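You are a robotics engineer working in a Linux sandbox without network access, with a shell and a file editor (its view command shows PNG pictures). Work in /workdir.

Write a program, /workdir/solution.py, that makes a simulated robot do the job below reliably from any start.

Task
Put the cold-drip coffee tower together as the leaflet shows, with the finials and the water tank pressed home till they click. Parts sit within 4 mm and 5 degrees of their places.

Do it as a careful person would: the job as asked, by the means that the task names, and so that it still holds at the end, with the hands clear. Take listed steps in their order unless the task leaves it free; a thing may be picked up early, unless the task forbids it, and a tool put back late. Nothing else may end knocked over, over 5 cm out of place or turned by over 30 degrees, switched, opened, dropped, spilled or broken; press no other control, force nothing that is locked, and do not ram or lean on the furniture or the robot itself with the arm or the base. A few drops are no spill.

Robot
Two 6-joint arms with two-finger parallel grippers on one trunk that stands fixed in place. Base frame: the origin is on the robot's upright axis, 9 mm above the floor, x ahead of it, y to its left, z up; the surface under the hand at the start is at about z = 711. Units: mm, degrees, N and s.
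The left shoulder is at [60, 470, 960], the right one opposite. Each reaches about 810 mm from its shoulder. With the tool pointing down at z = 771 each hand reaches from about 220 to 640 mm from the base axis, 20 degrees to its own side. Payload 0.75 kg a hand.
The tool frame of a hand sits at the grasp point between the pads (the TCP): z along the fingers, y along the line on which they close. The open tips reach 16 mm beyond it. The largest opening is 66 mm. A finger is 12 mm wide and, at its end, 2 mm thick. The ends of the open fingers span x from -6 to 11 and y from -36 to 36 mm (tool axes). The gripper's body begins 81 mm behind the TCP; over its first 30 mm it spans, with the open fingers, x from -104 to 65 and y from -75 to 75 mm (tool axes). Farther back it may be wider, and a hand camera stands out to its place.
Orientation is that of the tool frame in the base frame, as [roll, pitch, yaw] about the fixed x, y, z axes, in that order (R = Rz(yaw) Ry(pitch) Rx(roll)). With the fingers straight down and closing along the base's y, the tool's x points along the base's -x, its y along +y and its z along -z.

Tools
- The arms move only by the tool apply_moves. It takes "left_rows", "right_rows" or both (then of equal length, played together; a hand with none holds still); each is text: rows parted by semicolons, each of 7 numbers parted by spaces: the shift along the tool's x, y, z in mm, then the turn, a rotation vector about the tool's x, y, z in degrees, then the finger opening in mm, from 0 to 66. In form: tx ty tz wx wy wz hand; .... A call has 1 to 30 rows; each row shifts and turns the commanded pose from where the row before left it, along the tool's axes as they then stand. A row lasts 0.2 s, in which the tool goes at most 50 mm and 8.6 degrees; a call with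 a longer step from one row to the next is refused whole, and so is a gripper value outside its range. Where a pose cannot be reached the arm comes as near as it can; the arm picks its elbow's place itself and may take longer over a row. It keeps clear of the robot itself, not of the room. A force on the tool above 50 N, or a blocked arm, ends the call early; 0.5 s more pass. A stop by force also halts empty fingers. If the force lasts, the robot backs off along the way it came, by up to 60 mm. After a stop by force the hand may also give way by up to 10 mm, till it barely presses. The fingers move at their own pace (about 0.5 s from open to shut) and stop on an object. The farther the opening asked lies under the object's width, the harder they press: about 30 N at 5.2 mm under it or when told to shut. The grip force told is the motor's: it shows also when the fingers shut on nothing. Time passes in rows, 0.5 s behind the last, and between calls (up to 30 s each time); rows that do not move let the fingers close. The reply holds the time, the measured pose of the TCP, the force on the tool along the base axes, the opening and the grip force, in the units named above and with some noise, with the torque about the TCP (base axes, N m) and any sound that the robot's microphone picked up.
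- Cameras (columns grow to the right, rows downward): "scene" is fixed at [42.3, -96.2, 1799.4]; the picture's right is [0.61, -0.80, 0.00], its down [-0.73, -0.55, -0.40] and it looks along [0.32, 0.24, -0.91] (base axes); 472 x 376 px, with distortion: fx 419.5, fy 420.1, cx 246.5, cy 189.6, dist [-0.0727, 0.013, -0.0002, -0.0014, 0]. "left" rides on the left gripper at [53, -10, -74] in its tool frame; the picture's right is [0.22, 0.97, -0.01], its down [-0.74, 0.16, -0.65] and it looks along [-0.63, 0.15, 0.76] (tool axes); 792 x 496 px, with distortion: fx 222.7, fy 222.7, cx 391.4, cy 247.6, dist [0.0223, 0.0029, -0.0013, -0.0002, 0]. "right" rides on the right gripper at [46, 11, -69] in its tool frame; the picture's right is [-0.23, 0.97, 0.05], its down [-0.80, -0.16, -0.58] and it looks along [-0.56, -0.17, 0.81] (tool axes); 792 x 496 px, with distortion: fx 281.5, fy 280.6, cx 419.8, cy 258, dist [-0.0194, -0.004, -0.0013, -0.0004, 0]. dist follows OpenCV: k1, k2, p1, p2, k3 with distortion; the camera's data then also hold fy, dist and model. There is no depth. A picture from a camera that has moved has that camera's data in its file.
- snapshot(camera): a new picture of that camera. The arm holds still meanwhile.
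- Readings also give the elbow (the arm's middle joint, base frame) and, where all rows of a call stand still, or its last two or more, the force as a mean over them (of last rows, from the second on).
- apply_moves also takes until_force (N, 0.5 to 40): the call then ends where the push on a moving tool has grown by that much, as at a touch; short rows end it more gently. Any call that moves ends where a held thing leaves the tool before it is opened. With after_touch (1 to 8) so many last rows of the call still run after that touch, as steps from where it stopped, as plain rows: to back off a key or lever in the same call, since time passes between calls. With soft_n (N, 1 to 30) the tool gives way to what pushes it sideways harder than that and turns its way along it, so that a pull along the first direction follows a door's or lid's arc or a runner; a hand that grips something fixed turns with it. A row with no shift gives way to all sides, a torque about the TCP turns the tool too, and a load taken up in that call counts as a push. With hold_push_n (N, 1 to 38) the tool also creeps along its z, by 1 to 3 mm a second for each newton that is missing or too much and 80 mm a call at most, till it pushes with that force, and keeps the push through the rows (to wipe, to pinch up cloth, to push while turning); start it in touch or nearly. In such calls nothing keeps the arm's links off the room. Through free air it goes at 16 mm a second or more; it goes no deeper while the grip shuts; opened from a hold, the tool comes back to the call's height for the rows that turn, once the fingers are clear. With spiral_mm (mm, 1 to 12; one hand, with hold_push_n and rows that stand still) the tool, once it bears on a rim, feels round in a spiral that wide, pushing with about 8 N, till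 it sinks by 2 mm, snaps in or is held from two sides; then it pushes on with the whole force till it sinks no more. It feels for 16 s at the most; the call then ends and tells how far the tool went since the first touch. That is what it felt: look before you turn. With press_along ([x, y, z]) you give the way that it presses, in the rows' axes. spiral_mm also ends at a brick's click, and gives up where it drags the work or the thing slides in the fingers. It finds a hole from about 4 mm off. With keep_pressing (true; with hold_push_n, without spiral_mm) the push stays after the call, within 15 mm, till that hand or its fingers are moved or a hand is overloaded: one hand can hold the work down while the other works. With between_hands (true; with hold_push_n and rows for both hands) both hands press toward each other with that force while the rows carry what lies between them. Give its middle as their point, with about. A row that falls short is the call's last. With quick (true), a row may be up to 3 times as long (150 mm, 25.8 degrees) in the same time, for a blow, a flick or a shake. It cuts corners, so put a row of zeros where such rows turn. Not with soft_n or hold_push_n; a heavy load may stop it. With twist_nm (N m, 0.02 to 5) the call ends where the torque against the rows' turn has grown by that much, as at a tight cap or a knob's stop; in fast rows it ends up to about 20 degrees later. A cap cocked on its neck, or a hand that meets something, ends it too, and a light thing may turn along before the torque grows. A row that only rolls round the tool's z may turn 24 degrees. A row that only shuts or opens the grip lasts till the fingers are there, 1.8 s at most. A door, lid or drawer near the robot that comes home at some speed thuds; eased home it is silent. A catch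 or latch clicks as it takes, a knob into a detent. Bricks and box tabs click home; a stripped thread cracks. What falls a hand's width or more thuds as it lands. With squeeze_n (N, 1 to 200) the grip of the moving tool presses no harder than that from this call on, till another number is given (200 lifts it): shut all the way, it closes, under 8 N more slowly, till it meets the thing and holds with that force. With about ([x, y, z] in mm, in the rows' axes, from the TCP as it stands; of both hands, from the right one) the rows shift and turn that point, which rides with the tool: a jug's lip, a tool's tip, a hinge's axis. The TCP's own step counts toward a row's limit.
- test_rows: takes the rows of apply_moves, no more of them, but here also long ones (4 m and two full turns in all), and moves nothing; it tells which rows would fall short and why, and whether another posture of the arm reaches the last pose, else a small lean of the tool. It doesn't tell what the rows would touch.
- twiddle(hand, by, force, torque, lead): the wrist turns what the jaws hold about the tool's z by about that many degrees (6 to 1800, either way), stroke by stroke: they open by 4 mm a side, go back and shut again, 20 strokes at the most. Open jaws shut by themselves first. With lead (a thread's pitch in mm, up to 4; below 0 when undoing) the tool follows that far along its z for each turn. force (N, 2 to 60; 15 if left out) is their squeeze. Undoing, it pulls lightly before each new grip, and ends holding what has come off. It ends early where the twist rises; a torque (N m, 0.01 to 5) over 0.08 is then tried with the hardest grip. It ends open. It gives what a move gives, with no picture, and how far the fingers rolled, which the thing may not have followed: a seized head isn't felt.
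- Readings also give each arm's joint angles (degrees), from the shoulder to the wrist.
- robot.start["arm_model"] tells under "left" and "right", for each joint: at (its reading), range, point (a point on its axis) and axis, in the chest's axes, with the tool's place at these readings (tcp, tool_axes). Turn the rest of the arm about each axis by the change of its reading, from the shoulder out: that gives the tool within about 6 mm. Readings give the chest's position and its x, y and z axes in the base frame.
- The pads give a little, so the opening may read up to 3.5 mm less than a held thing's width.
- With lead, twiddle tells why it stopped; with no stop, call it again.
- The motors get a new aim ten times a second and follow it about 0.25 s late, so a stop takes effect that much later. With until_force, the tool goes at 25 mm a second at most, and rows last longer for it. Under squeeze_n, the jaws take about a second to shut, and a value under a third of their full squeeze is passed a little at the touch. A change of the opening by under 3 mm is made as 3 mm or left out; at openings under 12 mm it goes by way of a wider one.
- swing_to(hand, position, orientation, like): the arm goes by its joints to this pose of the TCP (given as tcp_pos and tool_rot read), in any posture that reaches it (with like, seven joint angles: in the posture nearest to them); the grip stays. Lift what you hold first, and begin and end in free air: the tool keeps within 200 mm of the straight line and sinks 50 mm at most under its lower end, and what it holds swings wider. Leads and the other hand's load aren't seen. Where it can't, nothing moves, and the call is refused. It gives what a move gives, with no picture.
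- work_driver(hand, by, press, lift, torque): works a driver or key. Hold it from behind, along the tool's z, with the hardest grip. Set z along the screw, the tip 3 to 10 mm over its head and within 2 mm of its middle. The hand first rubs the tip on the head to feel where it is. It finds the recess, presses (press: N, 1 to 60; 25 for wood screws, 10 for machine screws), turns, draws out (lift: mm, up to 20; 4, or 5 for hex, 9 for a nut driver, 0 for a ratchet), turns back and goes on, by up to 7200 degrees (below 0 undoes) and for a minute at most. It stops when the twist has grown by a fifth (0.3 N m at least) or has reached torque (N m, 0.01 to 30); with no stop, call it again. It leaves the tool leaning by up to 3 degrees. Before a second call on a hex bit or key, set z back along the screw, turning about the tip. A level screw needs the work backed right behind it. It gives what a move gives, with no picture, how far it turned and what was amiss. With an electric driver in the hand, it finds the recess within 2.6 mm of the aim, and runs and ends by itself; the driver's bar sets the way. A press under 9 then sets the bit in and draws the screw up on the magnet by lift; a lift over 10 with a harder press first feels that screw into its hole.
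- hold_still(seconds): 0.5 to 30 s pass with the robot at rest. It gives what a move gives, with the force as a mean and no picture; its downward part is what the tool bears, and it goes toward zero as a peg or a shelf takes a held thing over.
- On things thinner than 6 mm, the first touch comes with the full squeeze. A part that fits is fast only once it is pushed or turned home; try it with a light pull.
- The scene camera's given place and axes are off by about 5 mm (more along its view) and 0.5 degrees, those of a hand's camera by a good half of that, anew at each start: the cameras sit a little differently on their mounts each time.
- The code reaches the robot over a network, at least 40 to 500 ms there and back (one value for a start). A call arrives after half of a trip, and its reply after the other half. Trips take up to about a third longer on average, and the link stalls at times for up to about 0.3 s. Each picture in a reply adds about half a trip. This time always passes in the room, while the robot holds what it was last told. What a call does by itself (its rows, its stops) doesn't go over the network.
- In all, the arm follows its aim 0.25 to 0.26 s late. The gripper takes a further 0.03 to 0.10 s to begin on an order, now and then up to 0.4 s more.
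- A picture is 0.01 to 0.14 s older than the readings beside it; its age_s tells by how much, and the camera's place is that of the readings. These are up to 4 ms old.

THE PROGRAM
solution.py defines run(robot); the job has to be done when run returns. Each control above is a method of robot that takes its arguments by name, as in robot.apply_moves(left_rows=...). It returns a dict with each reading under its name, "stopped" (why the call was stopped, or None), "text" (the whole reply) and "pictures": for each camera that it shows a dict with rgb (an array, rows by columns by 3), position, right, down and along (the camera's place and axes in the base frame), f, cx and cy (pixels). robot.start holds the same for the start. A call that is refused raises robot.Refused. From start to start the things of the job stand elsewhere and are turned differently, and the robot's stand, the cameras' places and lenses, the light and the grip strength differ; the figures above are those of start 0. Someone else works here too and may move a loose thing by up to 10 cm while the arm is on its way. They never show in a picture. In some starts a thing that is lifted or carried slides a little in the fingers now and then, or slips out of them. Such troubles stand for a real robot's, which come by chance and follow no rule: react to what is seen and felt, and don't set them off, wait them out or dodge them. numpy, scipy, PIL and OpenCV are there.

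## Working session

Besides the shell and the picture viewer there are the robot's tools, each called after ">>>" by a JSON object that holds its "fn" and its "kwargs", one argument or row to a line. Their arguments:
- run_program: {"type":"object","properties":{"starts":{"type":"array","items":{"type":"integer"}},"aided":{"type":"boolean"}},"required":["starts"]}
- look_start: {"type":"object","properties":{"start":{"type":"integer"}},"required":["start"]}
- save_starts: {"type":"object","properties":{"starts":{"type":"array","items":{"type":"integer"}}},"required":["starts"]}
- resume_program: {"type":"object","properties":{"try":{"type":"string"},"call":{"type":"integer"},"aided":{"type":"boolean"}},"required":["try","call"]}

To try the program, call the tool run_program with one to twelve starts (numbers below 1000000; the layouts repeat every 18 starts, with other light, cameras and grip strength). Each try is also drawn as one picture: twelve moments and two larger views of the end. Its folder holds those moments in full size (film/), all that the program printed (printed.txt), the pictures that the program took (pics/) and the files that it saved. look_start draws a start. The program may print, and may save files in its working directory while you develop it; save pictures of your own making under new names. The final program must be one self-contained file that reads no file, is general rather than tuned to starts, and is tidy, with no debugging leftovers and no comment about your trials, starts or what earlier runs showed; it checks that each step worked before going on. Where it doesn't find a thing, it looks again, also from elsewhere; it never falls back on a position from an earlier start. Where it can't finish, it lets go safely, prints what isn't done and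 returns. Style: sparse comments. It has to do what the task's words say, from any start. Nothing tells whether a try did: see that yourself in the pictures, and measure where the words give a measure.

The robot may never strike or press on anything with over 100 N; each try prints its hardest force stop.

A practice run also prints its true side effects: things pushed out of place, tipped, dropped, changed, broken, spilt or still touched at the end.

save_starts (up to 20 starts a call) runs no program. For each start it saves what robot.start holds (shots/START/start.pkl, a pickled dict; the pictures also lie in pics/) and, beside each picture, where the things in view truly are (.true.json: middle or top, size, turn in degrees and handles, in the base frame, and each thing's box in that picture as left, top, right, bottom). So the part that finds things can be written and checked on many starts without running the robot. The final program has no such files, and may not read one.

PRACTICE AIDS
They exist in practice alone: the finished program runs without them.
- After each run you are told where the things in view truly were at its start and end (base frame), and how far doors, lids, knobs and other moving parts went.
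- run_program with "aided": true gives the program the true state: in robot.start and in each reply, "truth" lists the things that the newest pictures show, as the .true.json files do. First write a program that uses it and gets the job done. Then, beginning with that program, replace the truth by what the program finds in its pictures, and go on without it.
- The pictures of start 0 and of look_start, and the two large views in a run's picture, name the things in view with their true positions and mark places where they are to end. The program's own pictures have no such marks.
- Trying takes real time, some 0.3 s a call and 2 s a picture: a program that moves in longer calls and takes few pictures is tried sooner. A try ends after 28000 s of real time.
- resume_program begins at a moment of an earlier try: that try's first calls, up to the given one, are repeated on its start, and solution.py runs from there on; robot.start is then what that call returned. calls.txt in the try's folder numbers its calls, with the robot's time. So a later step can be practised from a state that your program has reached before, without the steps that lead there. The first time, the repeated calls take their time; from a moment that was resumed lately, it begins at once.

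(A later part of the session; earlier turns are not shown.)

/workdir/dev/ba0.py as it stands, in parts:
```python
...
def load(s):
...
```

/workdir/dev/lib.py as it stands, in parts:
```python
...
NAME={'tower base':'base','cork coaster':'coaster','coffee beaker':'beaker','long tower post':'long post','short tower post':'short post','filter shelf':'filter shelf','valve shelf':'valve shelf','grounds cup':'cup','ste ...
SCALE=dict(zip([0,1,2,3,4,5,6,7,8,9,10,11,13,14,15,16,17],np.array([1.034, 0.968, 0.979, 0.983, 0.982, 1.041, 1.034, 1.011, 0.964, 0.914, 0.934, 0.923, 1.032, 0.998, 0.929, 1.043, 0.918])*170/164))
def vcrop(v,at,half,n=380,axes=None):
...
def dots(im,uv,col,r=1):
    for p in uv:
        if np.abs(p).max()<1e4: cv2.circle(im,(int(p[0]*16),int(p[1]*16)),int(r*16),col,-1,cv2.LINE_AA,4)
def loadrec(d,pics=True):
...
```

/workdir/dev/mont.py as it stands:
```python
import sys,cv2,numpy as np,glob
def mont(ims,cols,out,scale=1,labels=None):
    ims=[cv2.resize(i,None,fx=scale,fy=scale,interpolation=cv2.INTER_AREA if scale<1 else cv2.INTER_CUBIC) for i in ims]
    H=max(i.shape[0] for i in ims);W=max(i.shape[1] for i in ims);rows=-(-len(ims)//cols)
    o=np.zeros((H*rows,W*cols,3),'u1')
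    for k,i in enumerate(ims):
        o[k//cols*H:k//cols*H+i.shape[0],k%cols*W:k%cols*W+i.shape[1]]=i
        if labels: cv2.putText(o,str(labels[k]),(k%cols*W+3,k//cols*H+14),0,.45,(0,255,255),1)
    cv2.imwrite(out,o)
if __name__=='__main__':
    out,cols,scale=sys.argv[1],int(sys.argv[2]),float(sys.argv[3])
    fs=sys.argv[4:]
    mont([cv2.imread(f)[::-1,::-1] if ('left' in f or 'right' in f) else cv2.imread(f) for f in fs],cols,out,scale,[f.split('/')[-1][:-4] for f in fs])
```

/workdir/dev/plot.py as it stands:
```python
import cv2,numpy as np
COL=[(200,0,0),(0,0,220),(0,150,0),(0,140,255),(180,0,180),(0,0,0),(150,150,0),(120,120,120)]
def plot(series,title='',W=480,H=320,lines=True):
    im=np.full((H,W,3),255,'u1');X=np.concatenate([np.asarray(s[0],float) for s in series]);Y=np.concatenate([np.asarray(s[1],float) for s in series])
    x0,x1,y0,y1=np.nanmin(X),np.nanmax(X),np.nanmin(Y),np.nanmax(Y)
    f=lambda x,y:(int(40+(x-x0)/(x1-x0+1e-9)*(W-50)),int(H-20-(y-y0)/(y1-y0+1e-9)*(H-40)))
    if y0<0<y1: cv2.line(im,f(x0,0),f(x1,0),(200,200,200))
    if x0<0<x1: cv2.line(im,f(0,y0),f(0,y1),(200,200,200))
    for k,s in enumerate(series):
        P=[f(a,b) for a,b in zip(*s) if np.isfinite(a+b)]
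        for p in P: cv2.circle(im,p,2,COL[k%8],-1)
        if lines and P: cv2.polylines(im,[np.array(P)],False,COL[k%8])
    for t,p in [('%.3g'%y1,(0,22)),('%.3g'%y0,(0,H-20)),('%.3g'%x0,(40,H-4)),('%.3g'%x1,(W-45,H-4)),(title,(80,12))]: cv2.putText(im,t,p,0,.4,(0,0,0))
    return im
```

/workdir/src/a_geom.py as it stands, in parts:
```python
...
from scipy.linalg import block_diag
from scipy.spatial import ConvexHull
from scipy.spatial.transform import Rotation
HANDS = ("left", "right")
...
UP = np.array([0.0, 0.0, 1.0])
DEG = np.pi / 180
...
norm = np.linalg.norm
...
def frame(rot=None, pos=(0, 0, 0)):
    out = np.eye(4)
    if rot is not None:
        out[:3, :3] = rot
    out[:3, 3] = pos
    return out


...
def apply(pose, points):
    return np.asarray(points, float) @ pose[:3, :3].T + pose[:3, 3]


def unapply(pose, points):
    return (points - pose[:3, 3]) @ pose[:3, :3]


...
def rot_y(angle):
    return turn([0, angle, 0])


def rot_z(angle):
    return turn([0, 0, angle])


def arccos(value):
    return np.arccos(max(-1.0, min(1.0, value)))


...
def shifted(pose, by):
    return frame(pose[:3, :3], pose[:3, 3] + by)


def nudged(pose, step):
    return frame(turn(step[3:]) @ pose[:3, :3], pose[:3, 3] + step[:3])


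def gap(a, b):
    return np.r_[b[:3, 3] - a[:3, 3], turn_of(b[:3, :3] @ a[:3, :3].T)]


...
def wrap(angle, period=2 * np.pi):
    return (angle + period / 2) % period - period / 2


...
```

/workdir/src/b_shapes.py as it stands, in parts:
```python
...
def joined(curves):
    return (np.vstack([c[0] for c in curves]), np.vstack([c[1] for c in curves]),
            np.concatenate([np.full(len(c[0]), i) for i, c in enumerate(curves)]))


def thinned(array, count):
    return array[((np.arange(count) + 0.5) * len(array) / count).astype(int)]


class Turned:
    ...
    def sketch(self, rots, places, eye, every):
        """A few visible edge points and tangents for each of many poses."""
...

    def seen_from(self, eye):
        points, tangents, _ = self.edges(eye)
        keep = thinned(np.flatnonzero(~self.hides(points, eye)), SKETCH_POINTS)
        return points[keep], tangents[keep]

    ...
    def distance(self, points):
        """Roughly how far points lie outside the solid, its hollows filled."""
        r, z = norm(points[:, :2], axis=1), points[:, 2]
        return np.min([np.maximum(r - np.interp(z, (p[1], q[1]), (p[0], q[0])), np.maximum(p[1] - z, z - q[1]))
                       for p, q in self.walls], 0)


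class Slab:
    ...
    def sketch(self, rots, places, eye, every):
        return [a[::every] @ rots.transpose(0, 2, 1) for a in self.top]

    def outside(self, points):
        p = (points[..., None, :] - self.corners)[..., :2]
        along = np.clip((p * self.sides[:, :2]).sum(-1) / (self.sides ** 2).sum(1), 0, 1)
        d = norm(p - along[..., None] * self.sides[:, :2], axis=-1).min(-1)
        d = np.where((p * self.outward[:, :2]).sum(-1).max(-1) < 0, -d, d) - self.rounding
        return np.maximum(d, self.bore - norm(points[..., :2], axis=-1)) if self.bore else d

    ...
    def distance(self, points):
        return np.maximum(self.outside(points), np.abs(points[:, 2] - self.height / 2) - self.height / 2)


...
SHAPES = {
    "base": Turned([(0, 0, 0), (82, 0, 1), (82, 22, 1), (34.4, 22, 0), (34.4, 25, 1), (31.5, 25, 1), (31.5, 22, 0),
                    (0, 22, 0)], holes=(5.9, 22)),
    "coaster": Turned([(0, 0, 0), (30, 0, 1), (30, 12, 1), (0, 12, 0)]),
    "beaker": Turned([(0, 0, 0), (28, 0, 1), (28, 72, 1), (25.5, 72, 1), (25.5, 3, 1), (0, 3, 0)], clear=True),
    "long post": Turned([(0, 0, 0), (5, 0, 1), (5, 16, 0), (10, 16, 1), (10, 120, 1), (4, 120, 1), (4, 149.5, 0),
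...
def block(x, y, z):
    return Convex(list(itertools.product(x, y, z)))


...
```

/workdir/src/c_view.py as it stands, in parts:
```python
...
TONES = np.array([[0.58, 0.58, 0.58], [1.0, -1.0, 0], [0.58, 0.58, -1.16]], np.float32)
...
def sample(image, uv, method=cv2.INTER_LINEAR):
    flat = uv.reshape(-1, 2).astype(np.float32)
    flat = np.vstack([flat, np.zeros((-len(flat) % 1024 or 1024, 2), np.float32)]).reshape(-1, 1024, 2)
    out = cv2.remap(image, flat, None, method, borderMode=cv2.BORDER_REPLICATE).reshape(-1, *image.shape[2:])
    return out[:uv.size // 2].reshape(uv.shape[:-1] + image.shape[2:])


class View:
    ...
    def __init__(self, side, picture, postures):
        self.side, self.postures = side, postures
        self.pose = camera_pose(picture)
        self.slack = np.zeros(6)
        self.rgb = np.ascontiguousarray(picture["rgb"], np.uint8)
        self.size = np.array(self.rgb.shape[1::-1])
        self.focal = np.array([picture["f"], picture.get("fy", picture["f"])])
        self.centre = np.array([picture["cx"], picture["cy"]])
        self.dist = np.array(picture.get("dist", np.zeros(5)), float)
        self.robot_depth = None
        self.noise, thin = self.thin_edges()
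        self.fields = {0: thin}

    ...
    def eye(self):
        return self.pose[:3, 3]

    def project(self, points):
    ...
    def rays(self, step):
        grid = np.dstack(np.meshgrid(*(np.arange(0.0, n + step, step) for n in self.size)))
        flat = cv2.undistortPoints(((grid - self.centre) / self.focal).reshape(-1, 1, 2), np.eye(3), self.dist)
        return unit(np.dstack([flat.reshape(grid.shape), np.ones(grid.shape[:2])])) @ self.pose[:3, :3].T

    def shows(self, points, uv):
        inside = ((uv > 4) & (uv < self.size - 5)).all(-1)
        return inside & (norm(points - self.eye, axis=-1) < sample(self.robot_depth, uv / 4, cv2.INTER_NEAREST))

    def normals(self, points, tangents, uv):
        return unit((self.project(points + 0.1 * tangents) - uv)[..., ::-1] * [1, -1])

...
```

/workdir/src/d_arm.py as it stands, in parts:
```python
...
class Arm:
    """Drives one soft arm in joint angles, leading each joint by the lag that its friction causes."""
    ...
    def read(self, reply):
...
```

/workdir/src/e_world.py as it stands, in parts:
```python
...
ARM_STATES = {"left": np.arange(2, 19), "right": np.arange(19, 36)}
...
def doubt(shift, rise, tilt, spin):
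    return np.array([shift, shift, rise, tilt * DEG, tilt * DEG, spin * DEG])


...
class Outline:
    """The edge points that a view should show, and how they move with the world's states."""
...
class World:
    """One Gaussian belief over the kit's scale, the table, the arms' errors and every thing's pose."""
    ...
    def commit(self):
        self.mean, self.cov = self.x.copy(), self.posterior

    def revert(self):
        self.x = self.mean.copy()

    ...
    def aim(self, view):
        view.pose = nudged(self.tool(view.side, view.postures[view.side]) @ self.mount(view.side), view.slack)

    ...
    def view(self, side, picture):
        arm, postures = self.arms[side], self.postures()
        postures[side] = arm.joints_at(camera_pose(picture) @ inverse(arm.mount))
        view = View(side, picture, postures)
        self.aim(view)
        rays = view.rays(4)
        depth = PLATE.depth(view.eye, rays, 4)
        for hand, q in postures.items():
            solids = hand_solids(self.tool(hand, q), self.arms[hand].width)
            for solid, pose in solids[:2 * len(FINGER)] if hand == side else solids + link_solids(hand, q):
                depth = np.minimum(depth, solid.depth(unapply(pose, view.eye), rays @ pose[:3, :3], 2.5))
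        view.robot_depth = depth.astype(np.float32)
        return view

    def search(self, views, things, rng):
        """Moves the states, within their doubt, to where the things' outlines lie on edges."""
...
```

View /workdir/v/a.png

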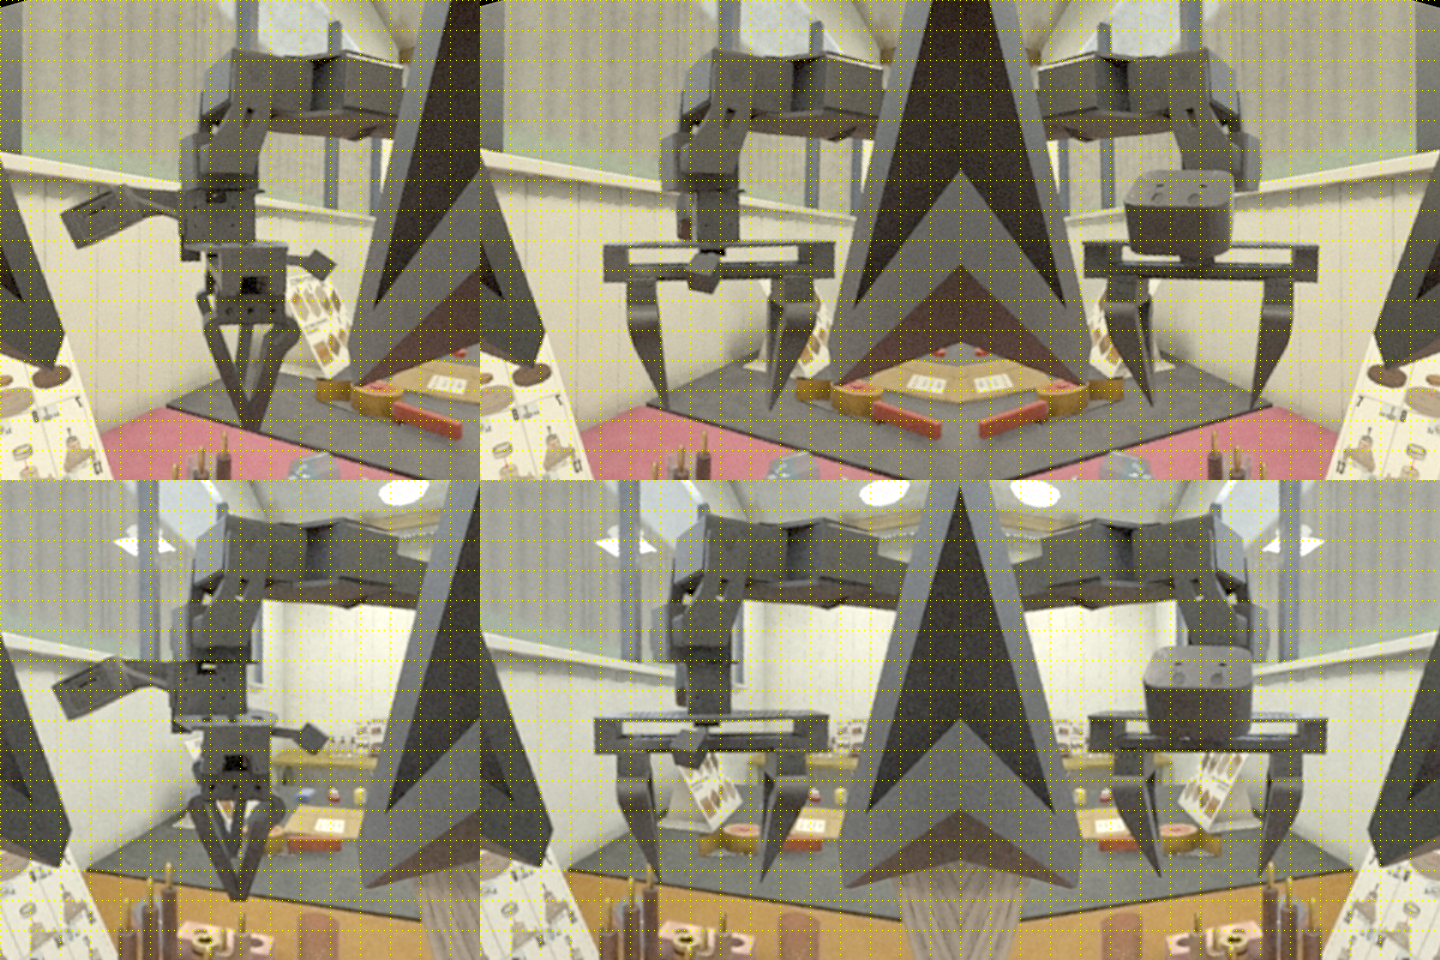

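```bash
cd /workdir && python3 - <<'E'
s=open('src/b_shapes.py').read()
i=s.index('PALM = ');j=s.index('LINK = ')
s=s[:i]+'''PALM = [block((-28, 28), (-77, 77), (-111, -80)), block((20, 68), (-32, 32), (-102, -68)),
        block((-128, -20), (-25, 25), (-152, -100)), block((-42, 38), (-40, 40), (-228, -108))]
'''+s[j:]
open('src/b_shapes.py','w').write(s)
E
cat > src/f_find.py <<'E'


# ---------------------------------------------------------------- finding things

def grid(xs, ys, step):
    x, y = np.meshgrid(np.arange(*xs, step), np.arange(*ys, step), indexing="ij")
    return np.dstack([x, y, np.zeros(x.shape)])


def evidence(view, shape, scale, rots, places, blur, every=1):
    """Edge support for many poses of a shape, and how much of each the view shows."""
    support, weight = np.zeros((2, len(places)))
    middle = places + rots @ shape.middle * scale
    sharp = view.focal[0] / norm(middle - view.eye, axis=1)
    slack = 1.5 * shape.extent * sharp[:, None]
    near = np.flatnonzero((sharp > 0.33) & (np.abs(view.project(middle) - view.size / 2) < view.size / 2 + slack).all(1))
    for i in np.array_split(near, len(near) // 1500 + 1):
        if len(i):
            points, tangents = shape.sketch(rots[i], places[i], view.eye, every)
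            points = points * scale + places[i, None]
            uv = view.project(points)
            seen = view.shows(points, uv) * np.minimum(1, sharp[i, None] / 0.9) ** 2
            support[i] = (view.support(uv, view.normals(points, tangents, uv), blur) * seen).mean(1)
            weight[i] = seen.mean(1)
    return np.array([support, weight])


def calibrate(world, views, rng):
    """Finds the tower's base while the cameras still point degrees off, and learns the arms' errors from it."""
    cells = grid((240, 560), (-280, 330), 7) + world.table * UP
    places = cells.reshape(-1, 3)
    rots = np.broadcast_to(np.eye(3), (len(places), 3, 3))
    maps = []
    for view in views:
        scores = [evidence(view, SHAPES["base"], scale, rots, places, 5, 2) for scale in (0.92, 1.01, 1.1)]
        maps.append(maximum_filter(np.max([s / (w + 0.3) for s, w in scores], 0).reshape(cells.shape[:2]), 7).ravel())
    peak = gaussian_filter(np.square(maps).sum(0).reshape(cells.shape[:2]), 2).argmax()
    views = [views[i] for i in np.argsort([-m[peak] for m in maps])]
    base = world.add("base")
    world.put(base, frame(None, places[peak]), doubt(12, 0.1, 0.03, 5))
    prior, good = (world.mean, world.cov), []
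    for view in views:
        world.search([view], [base], rng)
        if not good:
            base.anchor = max((base.anchor @ frame(rot_z(a * DEG)) for a in range(0, 120, 3)),
                              key=lambda anchor: hole_support(world, base, anchor, [view]))
        share, count = world.fit([view], [base])[base]
        if share > 0.5 and count > 100:
            good.append(view)
            world.commit()
        else:
            world.revert()
    base.anchor = max((base.anchor @ frame(rot_z(a * DEG)) for a in range(0, 120, 2)),
                      key=lambda anchor: hole_support(world, base, anchor, good))
    world.mean, world.cov = prior
    world.fit(good, [base])
    return good


def hole_support(world, base, anchor, views):
    pose = nudged(anchor, world.x[base.index])
    points, tangents, _ = joined(base.shape.curves[-3:])
    points, tangents = apply(pose, points * world.scale), tangents @ pose[:3, :3].T
    total = 0
    for view in views:
        world.aim(view)
        uv = view.project(points)
        total += view.support(uv, view.normals(points, tangents, uv), 1.5) @ view.shows(points, uv)
    return total
E
sed -i 's/^from scipy.spatial import ConvexHull/from scipy.ndimage import gaussian_filter, maximum_filter\nfrom scipy.spatial import ConvexHull/' src/a_geom.py
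cat >> dev/lib.py <<'E'
def loadworld(d,upto=None):
    R=loadrec(d)
    class Ro: start=R[0][2]
    w=World({h:Arm(Ro,h) for h in HANDS});V=[]
    for n,k,r in R[:upto]:
        if 'left_force' in r:
            for a in w.arms.values(): a.read(r)
        elif k.get('camera') in HANDS: V.append(w.view(k['camera'],r['pictures'][k['camera']]))
    return w,V,R[0][2].get('truth')
def truepose(t,sc):
    n=NAME[t['name']];T=frame(rot_z(t['yaw']*DEG),t['centre'])@frame(None,[0,-15.5*sc*('shelf' in n),-SHAPES[n].height*sc/2]);return n,T
def draw(w,v,things=None,z=1):
    o=Outline(w,v,things or w.things,3);im=cv2.resize(v.rgb[...,::-1],None,fx=z,fy=z,interpolation=cv2.INTER_CUBIC);dots(im,(o.uv+.5)*z-.5,(0,255,0),.7);return im[::-1,::-1].copy()
E
cd dev; cat > t.py <<'E'
from lib import *
for s in map(int,sys.argv[1:]):
    t=time.time();w,V,tr=loadworld(f'../runs/008_start{s}');t1=time.time();F=w.fit;log=[]
    def fit(*a,**k):
        r=F(*a,**k);log.append('%.2f/%d'%tuple(list(r.values())[0]));return r
    w.fit=fit
    good=calibrate(w,V,np.random.default_rng(0));sc=SC[s];g=gap(truepose(tr[0],sc)[1],w.pose(w.things[0]))
    print(s,round(t1-t,1),round(time.time()-t1,1),len(good),g[:3],round(wrap(g[5]/DEG,120),1),round(w.scale-sc,3),*log[:4],log[-1],flush=True)
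E
sed -i 's/^SCALE=dict/SC=dict/' lib.py; export OMP_NUM_THREADS=1 OPENBLAS_NUM_THREADS=1; python3 t.py 0 1 2 3 4 5 & python3 t.py 6 7 8 9 10 11; wait
```

```text
6 2.4 2.1 11 [-1.7   1.46 -3.13] 0.1 -0.005 0.67/242 0.85/252 0.65/211 0.78/235 0.68/2209
0 2.4 2.3 16 [-3.03  1.26  0.62] -0.3 -0.006 0.78/322 0.67/259 0.70/262 0.57/184 0.65/2978
7 2.4 2.1 8 [ 0.61  0.07 -0.9 ] 0.3 -0.014 0.51/223 0.50/222 0.74/206 0.43/190 0.61/1594
1 2.3 2.2 13 [-4.28  2.28 -0.69] -0.2 -0.006 0.80/272 0.65/251 0.71/275 0.64/200 0.65/2419
8 2.3 2.2 11 [-0.83 -1.45 -0.3 ] -0.2 -0.005 0.55/219 0.62/258 0.55/256 0.62/206 0.59/2072
2 2.2 2.2 12 [10.75 -1.96 -0.67] -0.4 -0.01 0.76/278 0.71/304 0.77/246 0.77/206 0.69/2462
9 2.2 2.4 12 [-4.49  0.01 -0.11] 0.1 -0.01 0.70/227 0.66/249 0.70/295 0.81/258 0.67/2409
3 2.3 2.3 12 [3.16 2.75 0.98] 0.5 -0.009 0.81/247 0.72/282 0.78/235 0.76/258 0.71/2308
10 2.2 2.1 11 [ 0.33  2.09 -0.76] 0.4 -0.009 0.73/265 0.71/293 0.77/251 0.61/174 0.69/2103
4 2.2 2.3 12 [-1.42  0.12 -1.49] 0.5 -0.006 0.71/290 0.60/229 0.84/298 0.80/211 0.68/2567
11 2.2 2.3 11 [ 2.72 -2.39 -0.67] -0.7 -0.008 0.73/227 0.62/197 0.74/302 0.67/267 0.66/2279
5 2.3 2.4 14 [ 0.95  1.27 -1.36] -0.2 -0.007 0.78/215 0.78/335 0.71/280 0.74/245 0.71/2751
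```

```bash
cd /workdir && sed -i 's/share > 0.5 and count > 100/share > 0.4 and count > 100/' src/f_find.py && cat >> src/f_find.py <<'E'


def tone(rgb):
    """Lightness and two hues, as logarithms."""
    return np.log(np.asarray(rgb, np.float32) + 12) @ (TONES / np.float32([[1.74], [1], [1]])).T


class Clutter:
    """For cells over the table, how surely no view sees the bare mat through them."""

    STEP, LEVELS = 4.0, np.array([3, 10, 20, 35, 60])

    def __init__(self, world, views, xs, ys):
        self.cells = grid(xs, ys, self.STEP)[:, :, None] + np.outer(world.table + self.LEVELS, UP)
        total, weight = np.zeros((2,) + self.cells.shape[:3])
        for view in views:
            near = norm(self.cells[:, :, 0] - view.eye, axis=2) < 2.2 * view.focal[0]
            points = self.cells[near]
            uv = view.project(points)
            seen = view.shows(points, uv) * np.minimum(1, view.focal[0] / norm(points - view.eye, axis=2)) ** 2
            off = ((tone(cv2.blur(view.rgb, (3, 3))) - world.mat[view.side]) / np.float32([0.35, 0.09, 0.09])) ** 2
            total[near] += sample(1 - np.exp(-0.5 * off.sum(2)), uv) * seen
            weight[near] += seen
        self.odd = total / (weight + 0.05)
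        self.seen = weight[..., 0]


def mat_tones(world, views):
    middle = world.pose(world.all("base")[0])[1, 3]
    points = grid((230, 600), (middle - 500, middle + 500), 10) + world.table * UP
    colours = {side: [] for side in HANDS}
    for view in views:
        world.aim(view)
        uv = view.project(points)
        colours[view.side].append(sample(view.rgb, uv)[view.shows(points, uv)])
    return {side: np.median(tone(np.vstack(found)), 0) for side, found in colours.items()}
E
cd dev; cat > t.py <<'E'
from lib import *
for s in map(int,sys.argv[1:]):
    w,V,tr=loadworld(f'../runs/008_start{s}')
    good=calibrate(w,V,np.random.default_rng(0));t=time.time();w.mat=mat_tones(w,V);y=w.pose(w.things[0])[1,3]
    c=Clutter(w,V,(160,760),(y-640,y+640));print(s,time.time()-t,w.mat)
    cv2.imwrite(f'/tmp/h{s}.png',(c.odd[::-1,::-1,1]*255).astype('u1'))
    for a in w.arms.values(): a.robot=None
    for v in V: v.fields={0:v.fields[0]}
    pickle.dump((w,V,tr),open(f'/tmp/w{s}.pkl','wb'))
E
sed -i 's/^from lib import \*/exec(open("\/workdir\/dev\/lib.py").read())/' t.py;export OMP_NUM_THREADS=1 OPENBLAS_NUM_THREADS=1; python3 t.py 0 1 2 3 4 5 & python3 t.py 6 7 8 9 10 11; wait; python3 mont.py ../v/a.png 3 1.6 /tmp/h{0,1,2,3,4,5,6,7,8,9,10,11}.png
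```

```text
6 0.6798653602600098 {'left': array([4.95, 0.41, 0.42], dtype=float32), 'right': array([4.84, 0.5 , 0.39], dtype=float32)}
7 0.6842391490936279 {'left': array([4.96, 0.44, 0.61], dtype=float32), 'right': array([4.95, 0.53, 0.53], dtype=float32)}
8 0.6383395195007324 {'left': array([4.91, 0.19, 0.4 ], dtype=float32), 'right': array([4.69, 0.28, 0.62], dtype=float32)}
9 0.8466384410858154 {'left': array([5.04, 0.61, 0.4 ], dtype=float32), 'right': array([4.87, 0.59, 0.34], dtype=float32)}
10 0.6258671283721924 {'left': array([5.08, 0.39, 0.51], dtype=float32), 'right': array([4.88, 0.33, 0.42], dtype=float32)}
11 0.8038747310638428 {'left': array([4.98, 0.31, 0.41], dtype=float32), 'right': array([4.8 , 0.37, 0.52], dtype=float32)}
0 0.6837797164916992 {'left': array([4.84, 0.44, 0.3 ], dtype=float32), 'right': array([4.86, 0.52, 0.28], dtype=float32)}
1 0.7002561092376709 {'left': array([4.85, 0.48, 0.81], dtype=float32), 'right': array([4.76, 0.5 , 0.93], dtype=float32)}
2 0.6032249927520752 {'left': array([4.98, 0.34, 0.2 ], dtype=float32), 'right': array([4.85, 0.38, 0.21], dtype=float32)}
3 0.7394113540649414 {'left': array([4.86, 0.33, 0.36], dtype=float32), 'right': array([4.83, 0.36, 0.33], dtype=float32)}
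4 0.7768442630767822 {'left': array([4.96, 0.46, 0.81], dtype=float32), 'right': array([4.75, 0.47, 0.88], dtype=float32)}
5 0.6999876499176025 {'left': array([4.98, 0.57, 0.31], dtype=float32), 'right': array([4.81, 0.47, 0.26], dtype=float32)}
```

View /workdir/v/a.png

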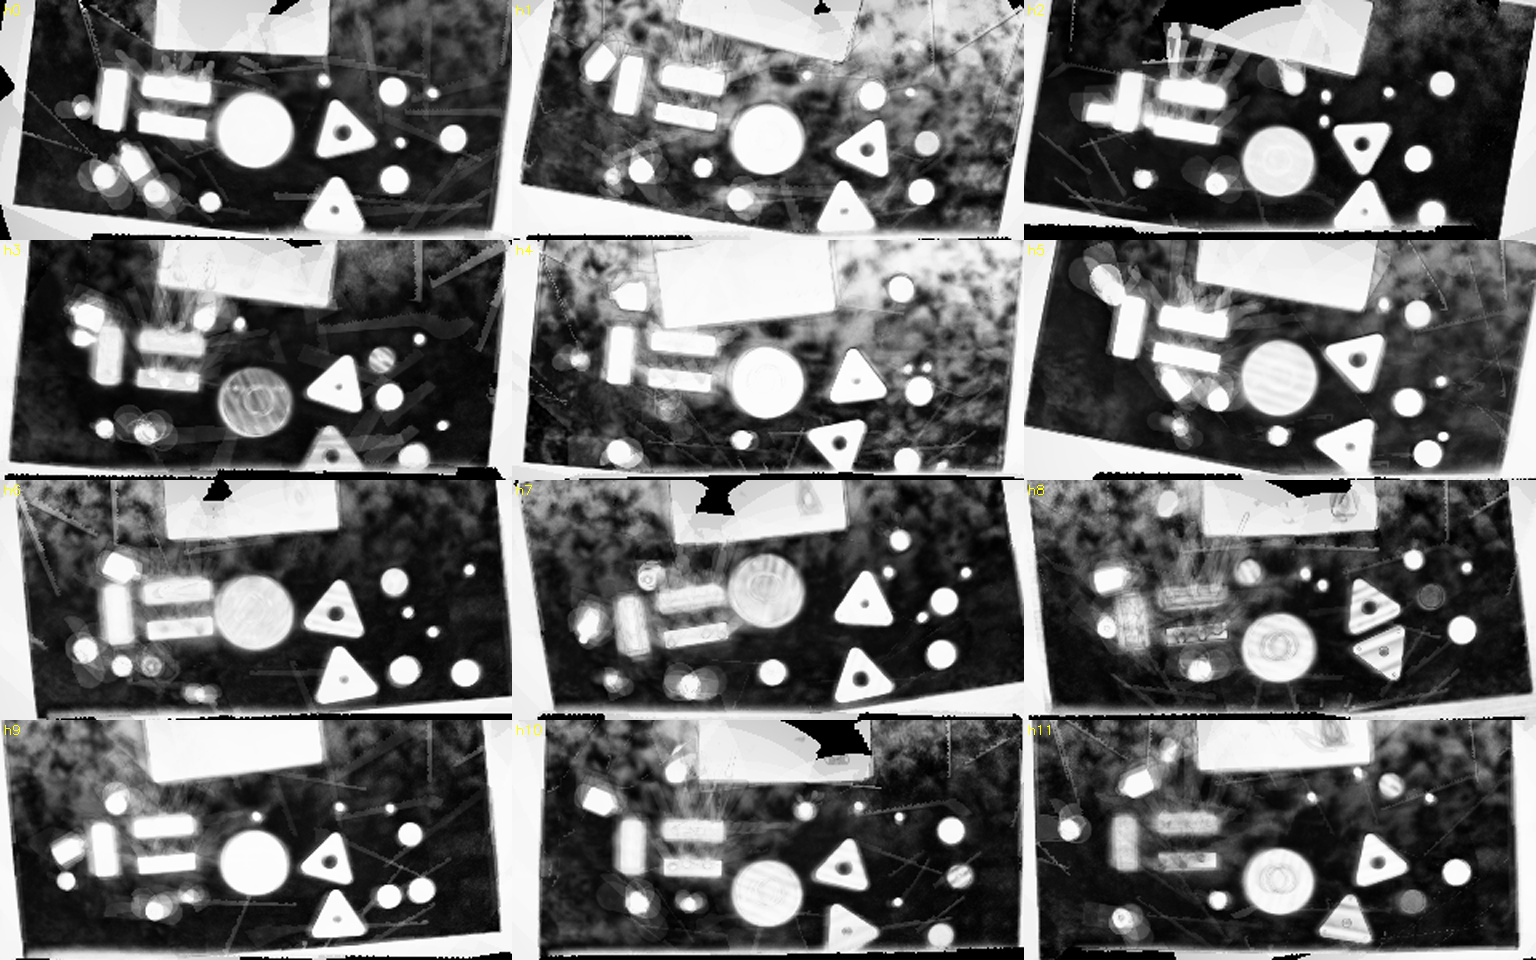

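```bash
cd /workdir && python3 - <<'E'
s=open('src/f_find.py').read()
s=s[:s.index('class Clutter')]+'''def colour(world, shape, pose, views):
    """A shape's tone in each camera that shows it, with a weight."""
    points = apply(pose, thinned(shape.middle + 0.85 * (shape.cloud - shape.middle), 60) * world.scale)
    out = {}
    for side in HANDS:
        found = [np.zeros((0, 3))]
        for view in views:
            if view.side == side and norm(pose[:3, 3] - view.eye) < 2.2 * view.focal[0]:
                uv = view.project(points)
                found.append(sample(view.rgb, uv)[view.shows(points, uv)])
        found = np.vstack(found)
        if len(found):
            out[side] = np.median(tone(found), 0), len(found)
    return out
'''
open('src/f_find.py','w').write(s)
s=open('src/e_world.py').read()
s=s.replace("rays @ pose[:3, :3], 2.5))","rays @ pose[:3, :3], margin))").replace("        rays = view.rays(4)\n","        rays = view.rays(4)\n        margin = 2 + np.sqrt(np.diag(self.cov)[ARM_STATES[side][11:14]].mean())\n")
open('src/e_world.py','w').write(s)
E
cd dev; cat > mkw.py <<'E'
exec(open("/workdir/dev/lib.py").read())
for s in map(int,sys.argv[1:]):
    w,V,tr=loadworld(f'../runs/008_start{s}')
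    good=calibrate(w,V,np.random.default_rng(0))
    for a in w.arms.values(): a.robot=None
    for v in V: v.fields={0:v.fields[0]};w.aim(v)
    pickle.dump((w,V,tr),open(f'/tmp/w{s}.pkl','wb'))
E
export OMP_NUM_THREADS=1 OPENBLAS_NUM_THREADS=1; python3 mkw.py 0 1 2 3 4 5 & python3 mkw.py 6 7 8 9 10 11; wait
cat > t.py <<'E'
exec(open("/workdir/dev/lib.py").read())
D=collections.defaultdict(list);A=collections.defaultdict(list)
for s in range(12):
    w,V,tr=pickle.load(open(f'/tmp/w{s}.pkl','rb'));off=gap(truepose(tr[0],SC[s])[1],w.pose(w.things[0]))[:3]
    ref=colour(w,SHAPES['base'],w.pose(w.things[0]),V)
    for t in tr:
        if t['tilt']: continue
        n,T=truepose(t,SC[s]);c=colour(w,SHAPES[n],shifted(T,off),V)
        D[n].append(np.average([c[h][0]-ref[h][0] for h in c],0,[c[h][1] for h in c]));A[n].append(np.average([c[h][0] for h in c],0,[c[h][1] for h in c]))
for n in D: print(n.ljust(13),np.mean(D[n],0),np.std(D[n],0),np.mean(A[n],0),np.std(A[n],0))
E
python3 t.py
```

```text
base          [-0.01 -0.01 -0.01] [0.01 0.   0.  ] [4.76 0.27 0.34] [0.11 0.04 0.07]
coaster       [ 0.26 -0.    0.33] [0.1  0.04 0.12] [4.99 0.28 0.68] [0.11 0.04 0.1 ]
beaker        [ 0.16 -0.09 -0.11] [0.13 0.04 0.06] [4.96 0.17 0.24] [0.11 0.06 0.06]
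long post     [-0.57  0.14  0.28] [0.15 0.05 0.13] [4.23 0.42 0.62] [0.1  0.05 0.14]
short post    [-0.08  0.06  0.3 ] [0.14 0.05 0.12] [4.71 0.34 0.65] [0.07 0.04 0.13]
filter shelf  [-0.09 -0.06 -0.03] [0.09 0.03 0.07] [4.66 0.23 0.32] [0.11 0.03 0.06]
valve shelf   [ 0.43 -0.1   0.14] [0.11 0.05 0.09] [5.17 0.18 0.48] [0.09 0.03 0.07]
cup           [-0.14  0.21  0.43] [0.12 0.05 0.22] [4.67 0.47 0.78] [0.12 0.06 0.18]
sieve         [ 0.4  -0.23 -0.27] [0.11 0.04 0.05] [5.18 0.05 0.09] [0.07 0.04 0.04]
spreader      [ 0.68 -0.24 -0.24] [0.13 0.05 0.06] [5.4  0.04 0.1 ] [0.09 0.03 0.06]
valve         [-0.24  0.1   0.62] [0.24 0.12 0.18] [4.58 0.37 0.97] [0.22 0.12 0.15]
lid           [-0.17  0.    0.02] [0.13 0.05 0.08] [4.56 0.28 0.37] [0.13 0.05 0.04]
```

```bash
cd /workdir && python3 - <<'E'
s=open('src/f_find.py').read()
s=s[:s.index('def tone(')]+'''def tone(world, shape, pose, views):
    """Lightness and two hues of what the views show where a shape would be, as logarithms."""
    points = apply(pose, thinned(shape.middle + 0.85 * (shape.cloud - shape.middle), 60) * world.scale)
    found = [np.zeros((1, 3))]
    for view in views:
        if norm(pose[:3, 3] - view.eye) < 2.5 * view.focal[0]:
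            uv = view.project(points)
            found.append(sample(view.rgb, uv)[view.shows(points, uv) & view.unclaimed(uv)])
    return np.median(np.log(np.vstack(found) + 12) @ TONES.T, 0) / [1.74, 1, 1]


def rate(world, shape, rots, places, views, blur, every=1):
    support, weight = sum(evidence(view, shape, world.scale, rots, places, blur, every) for view in views)
    return support / (weight + 0.4)


def likeness(world, kind, pose, views):
    shape = SHAPES[kind]
    edges = rate(world, shape, pose[None, :3, :3], pose[None, :3, 3], views, 1.5)[0]
    if kind not in COLOURS:
        return edges
    off = (tone(world, shape, pose, views) - COLOURS[kind]) / [0.2, 0.09, 0.1 + 0.15 * COLOURS[kind][2]]
    return edges * (0.3 + 0.7 * np.exp(-(off @ off) / 12))


def open_cells(world, views, cells, shape, height):
    """The cells that no known thing fills and round which the views show unclaimed edges."""
    points = cells + (world.table + height) * UP
    total, weight = np.zeros((2,) + cells.shape[:2])
    for view in views:
        uv = view.project(points)
        seen = view.shows(points, uv) * np.minimum(1, view.focal[0] / norm(points - view.eye, axis=2)) ** 2
        total += sample(view.busy(), uv / 4) * seen
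        weight += seen
    busy = gaussian_filter(total / (weight + 0.3), 0.6 * shape.extent / norm(cells[0, 1] - cells[0, 0])).ravel()
    points = points.reshape(-1, 3)
    for thing in world.things:
        if not thing.hand:
            busy[thing.shape.distance(unapply(world.pose(thing), points) / world.scale) < 0] = 0
    return points[np.argsort(-busy)[:max(len(busy) // 5, 1500)]]


def candidates(world, kind, rest, views, region, rng, count=6):
    """The best poses for a kind of thing that rests a given way somewhere in a region."""
    shape, (lean, height, period) = SHAPES[kind], rest
    step = 8 if period else 5
    middles = open_cells(world, views, grid(*region, step), shape, height * world.scale)
    turns = max(1, int(period * shape.extent / 12))
    guesses = np.array([np.c_[middles[:, :2], np.full(len(middles), period * k / turns)] for k in range(turns)])
    guesses = guesses.reshape(-1, 3)

    def poses(g):
        rots = Rotation.from_rotvec(np.outer(g[:, 2], UP)).as_matrix() @ rot_y(lean)
        return rots, g * [1, 1, 0] + (height * UP - rots @ shape.middle) * world.scale + world.table * UP

    def distinct(g, score, apart, most):
        g, kept = g[np.argsort(-score)], []
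        while len(g) and len(kept) < most:
            kept.append(g[0])
            g = g[norm((g - g[0]) * [1, 1, shape.extent / 2], axis=1) > apart]
        return np.array(kept)

    score = rate(world, shape, *poses(guesses), views, 5 if period else 3, 4)
    guesses = guesses[np.argsort(-score)[:1500]]
    guesses = distinct(guesses, rate(world, shape, *poses(guesses), views, 3), 9, 4 * count)
    for blur, scatter in ((3, 2.5), (1.5, 1.2), (1.5, 0.6)):
        jitter = rng.normal(size=(24, 3)) * scatter * [1, 1, bool(period) / shape.extent]
        jitter[0] = 0
        tries = guesses[:, None] + jitter
        score = rate(world, shape, *poses(tries.reshape(-1, 3)), views, blur).reshape(tries.shape[:2])
        guesses = tries[np.arange(len(tries)), score.argmax(1)]
    return [frame(*pose) for pose in zip(*poses(distinct(guesses, score.max(1), 12, count)))]


def claim(world, thing, views):
    """Marks the pixels that a thing explains."""
    points = apply(world.pose(thing), thing.shape.cloud * world.scale)
    for view in views:
        world.aim(view)
        ahead = unapply(view.pose, points)[:, 2] > 20
        if ahead.sum() > 2:
            hull = cv2.convexHull(view.project(points[ahead]).round().astype(np.int32))
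            cv2.fillConvexPoly(view.claimed, hull, 1)
            cv2.polylines(view.claimed, [hull], True, 1, 4)
'''
s=s.replace('''def grid(''','''COLOURS = {"coaster": (5.0, 0.28, 0.68), "beaker": (4.96, 0.17, 0.24), "long post": (4.25, 0.42, 0.62),
           "short post": (4.7, 0.34, 0.65), "filter shelf": (4.66, 0.23, 0.32), "valve shelf": (5.17, 0.18, 0.48),
           "cup": (4.67, 0.47, 0.78), "sieve": (5.18, 0.05, 0.09), "spreader": (5.4, 0.04, 0.1),
           "valve": (4.58, 0.37, 0.97), "lid": (4.56, 0.28, 0.37), "finial": (4.7, 0.35, 0.95), "tank": (4.9, -0.05, -0.05)}


def grid(''',1)
open('src/f_find.py','w').write(s)
s=open('src/c_view.py').read()
s=s.replace('''        self.robot_depth = None
''','''        self.robot_depth = None
        self.claimed = np.zeros(self.rgb.shape[:2], np.uint8)
''')
s=s.replace('''    def normals(self''','''    def unclaimed(self, uv):
        return sample(self.claimed, uv, cv2.INTER_NEAREST) == 0

    def busy(self):
        """At a quarter of the picture's size, where there are clear edges that nothing has claimed."""
        strong = cv2.inRange(self.fields[0], (78, 78), (178, 178)) == self.claimed
        return cv2.dilate(strong.astype(np.uint8), np.ones((5, 5), np.uint8))[::4, ::4].astype(np.float32)

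    def normals(self''')
open('src/c_view.py','w').write(s)
s=open('src/f_find.py').read()
s=s.replace("seen = view.shows(points, uv) * np.minimum(1, sharp","seen = (view.shows(points, uv) & view.unclaimed(uv)) * np.minimum(1, sharp")
open('src/f_find.py','w').write(s)
s=open('src/b_shapes.py').read()
s=s.replace('''    def seen_from(self''','''    def rests(self):
        """Ways to rest on the table, upright first: (lean, height of the middle, turn after which it looks alike)."""
        outline = np.vstack([self.profile[:, :2] * [sign, 1] for sign in (1, -1)]) - [0, self.height / 2]
        hull, out = ConvexHull(outline), [(0, self.height / 2, 0)]
        for ends, (nr, nz, offset) in zip(outline[hull.simplices], hull.equations):
            a, b = sorted(ends @ [nz, -nr])
            if nr > -1e-6 and nz > -0.99 and b - a > 10 and a < 4 and b > -4:
                out.append((arccos(-nz), -offset, 2 * np.pi * (nr > 0.1)))
        return out

    def seen_from(self''')
s=s.replace('''    def outside(self''','''    def rests(self):
        return [(0, self.height / 2, 2 * np.pi / 3 if len(self.corners) == 3 else np.pi)]

    def outside(self''')
open('src/b_shapes.py','w').write(s)
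E
cd dev; export OMP_NUM_THREADS=1 OPENBLAS_NUM_THREADS=1; python3 mkw.py 0 1 2 3 4 5 & python3 mkw.py 6 7 8 9 10 11; wait
cat > t.py <<'E'
exec(open("/workdir/dev/lib.py").read())
for s in map(int,sys.argv[1:]):
    w,V,tr=pickle.load(open(f'/tmp/w{s}.pkl','rb'));off=gap(truepose(tr[0],SC[s])[1],w.pose(w.things[0]))[:3];rng=np.random.default_rng(0);y=w.pose(w.things[0])[1,3]
    claim(w,w.things[0],V);t0=time.time();out=[]
    for kind in COLOURS:
        rest=SHAPES[kind].rests()[0];rest=(0,rest[1]+{'long post':8,'short post':10}.get(kind,0),rest[2])
        if kind=='tank': rest=(np.pi/2,27,2*np.pi)
        C=candidates(w,kind,rest,V,((180,720),(y-590,y+590)),rng);L=[likeness(w,kind,c,V) for c in C]
        P=[truepose(t,SC[s])[1][:2,3]+off[:2] for t in tr if NAME[t['name']]==kind]
        ok=[any(norm(p-c[:2,3])<12 for p in P) for c in C];n=3 if kind=='finial' else max(1,len(P))
        out.append(kind[:5]+' '+','.join('%d%s'%(L[i]*100,'*'*ok[i]) for i in np.argsort(L)[::-1][:n+1]))
    print(s,round(time.time()-t0),' '.join(out),flush=True)
E
python3 t.py 0 1 2 3 4 5 & python3 t.py 6 7 8 9 10 11; wait
```

```text
Traceback (most recent call last):
  File "/workdir/dev/t.py", line 8, in <module>
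    C=candidates(w,kind,rest,V,((180,720),(y-590,y+590)),rng);L=[likeness(w,kind,c,V) for c in C]
  File "/workdir/src/f_find.py", line 140, in candidates
    score = rate(world, shape, *poses(guesses), views, 5 if period else 3, 4)
  File "/workdir/src/f_find.py", line 90, in rate
    support, weight = sum(evidence(view, shape, world.scale, rots, places, blur, every) for view in views)
                      ~~~^^^^^^^^^^^^^^^^^^^^^^^^^^^^^^^^^^^^^^^^^^^^^^^^^^^^^^^^^^^^^^^^^^^^^^^^^^^^^^^^^
  File "/workdir/src/f_find.py", line 90, in <genexpr>
    support, weight = sum(evidence(view, shape, world.scale, rots, places, blur, every) for view in views)
                          ~~~~~~~~^^^^^^^^^^^^^^^^^^^^^^^^^^^^^^^^^^^^^^^^^^^^^^^^^^^^^
  File "/workdir/src/f_find.py", line 25, in evidence
    points, tangents = shape.sketch(rots[i], places[i], view.eye, every)
                       ~~~~~~~~~~~~^^^^^^^^^^^^^^^^^^^^^^^^^^^^^^^^^^^^^
  File "/workdir/src/b_shapes.py", line 62, in sketch
    self.sketches = np.array([self.seen_from(self.middle + 350 * rot_y(a)[:, 2])
                              ~~~~~~~~~~~~~~^^^^^^^^^^^^^^^^^^^^^^^^^^^^^^^^^^^^
  File "/workdir/src/b_shapes.py", line 83, in seen_from
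    keep = thinned(np.flatnonzero(~self.hides(points, eye)), SKETCH_POINTS)
  File "/workdir/src/b_shapes.py", line 28, in thinned
    return array[((np.arange(count) + 0.5) * len(array) / count).astype(int)]
           ~~~~~^^^^^^^^^^^^^^^^^^^^^^^^^^^^^^^^^^^^^^^^^^^^^^^^^^^^^^^^^^^^^
IndexError: index 0 is out of bounds for axis 0 with size 0
Traceback (most recent call last):
  File "/workdir/dev/t.py", line 8, in <module>
    C=candidates(w,kind,rest,V,((180,720),(y-590,y+590)),rng);L=[likeness(w,kind,c,V) for c in C]
  File "/workdir/src/f_find.py", line 140, in candidates
    score = rate(world, shape, *poses(guesses), views, 5 if period else 3, 4)
  File "/workdir/src/f_find.py", line 90, in rate
    support, weight = sum(evidence(view, shape, world.scale, rots, places, blur, every) for view in views)
                      ~~~^^^^^^^^^^^^^^^^^^^^^^^^^^^^^^^^^^^^^^^^^^^^^^^^^^^^^^^^^^^^^^^^^^^^^^^^^^^^^^^^^
  File "/workdir/src/f_find.py", line 90, in <genexpr>
    support, weight = sum(evidence(view, shape, world.scale, rots, places, blur, every) for view in views)
                          ~~~~~~~~^^^^^^^^^^^^^^^^^^^^^^^^^^^^^^^^^^^^^^^^^^^^^^^^^^^^^
  File "/workdir/src/f_find.py", line 25, in evidence
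    points, tangents = shape.sketch(rots[i], places[i], view.eye, every)
                       ~~~~~~~~~~~~^^^^^^^^^^^^^^^^^^^^^^^^^^^^^^^^^^^^^
  File "/workdir/src/b_shapes.py", line 62, in sketch
    self.sketches = np.array([self.seen_from(self.middle + 350 * rot_y(a)[:, 2])
                              ~~~~~~~~~~~~~~^^^^^^^^^^^^^^^^^^^^^^^^^^^^^^^^^^^^
  File "/workdir/src/b_shapes.py", line 83, in seen_from
    keep = thinned(np.flatnonzero(~self.hides(points, eye)), SKETCH_POINTS)
  File "/workdir/src/b_shapes.py", line 28, in thinned
    return array[((np.arange(count) + 0.5) * len(array) / count).astype(int)]
           ~~~~~^^^^^^^^^^^^^^^^^^^^^^^^^^^^^^^^^^^^^^^^^^^^^^^^^^^^^^^^^^^^^
IndexError: index 0 is out of bounds for axis 0 with size 0
```

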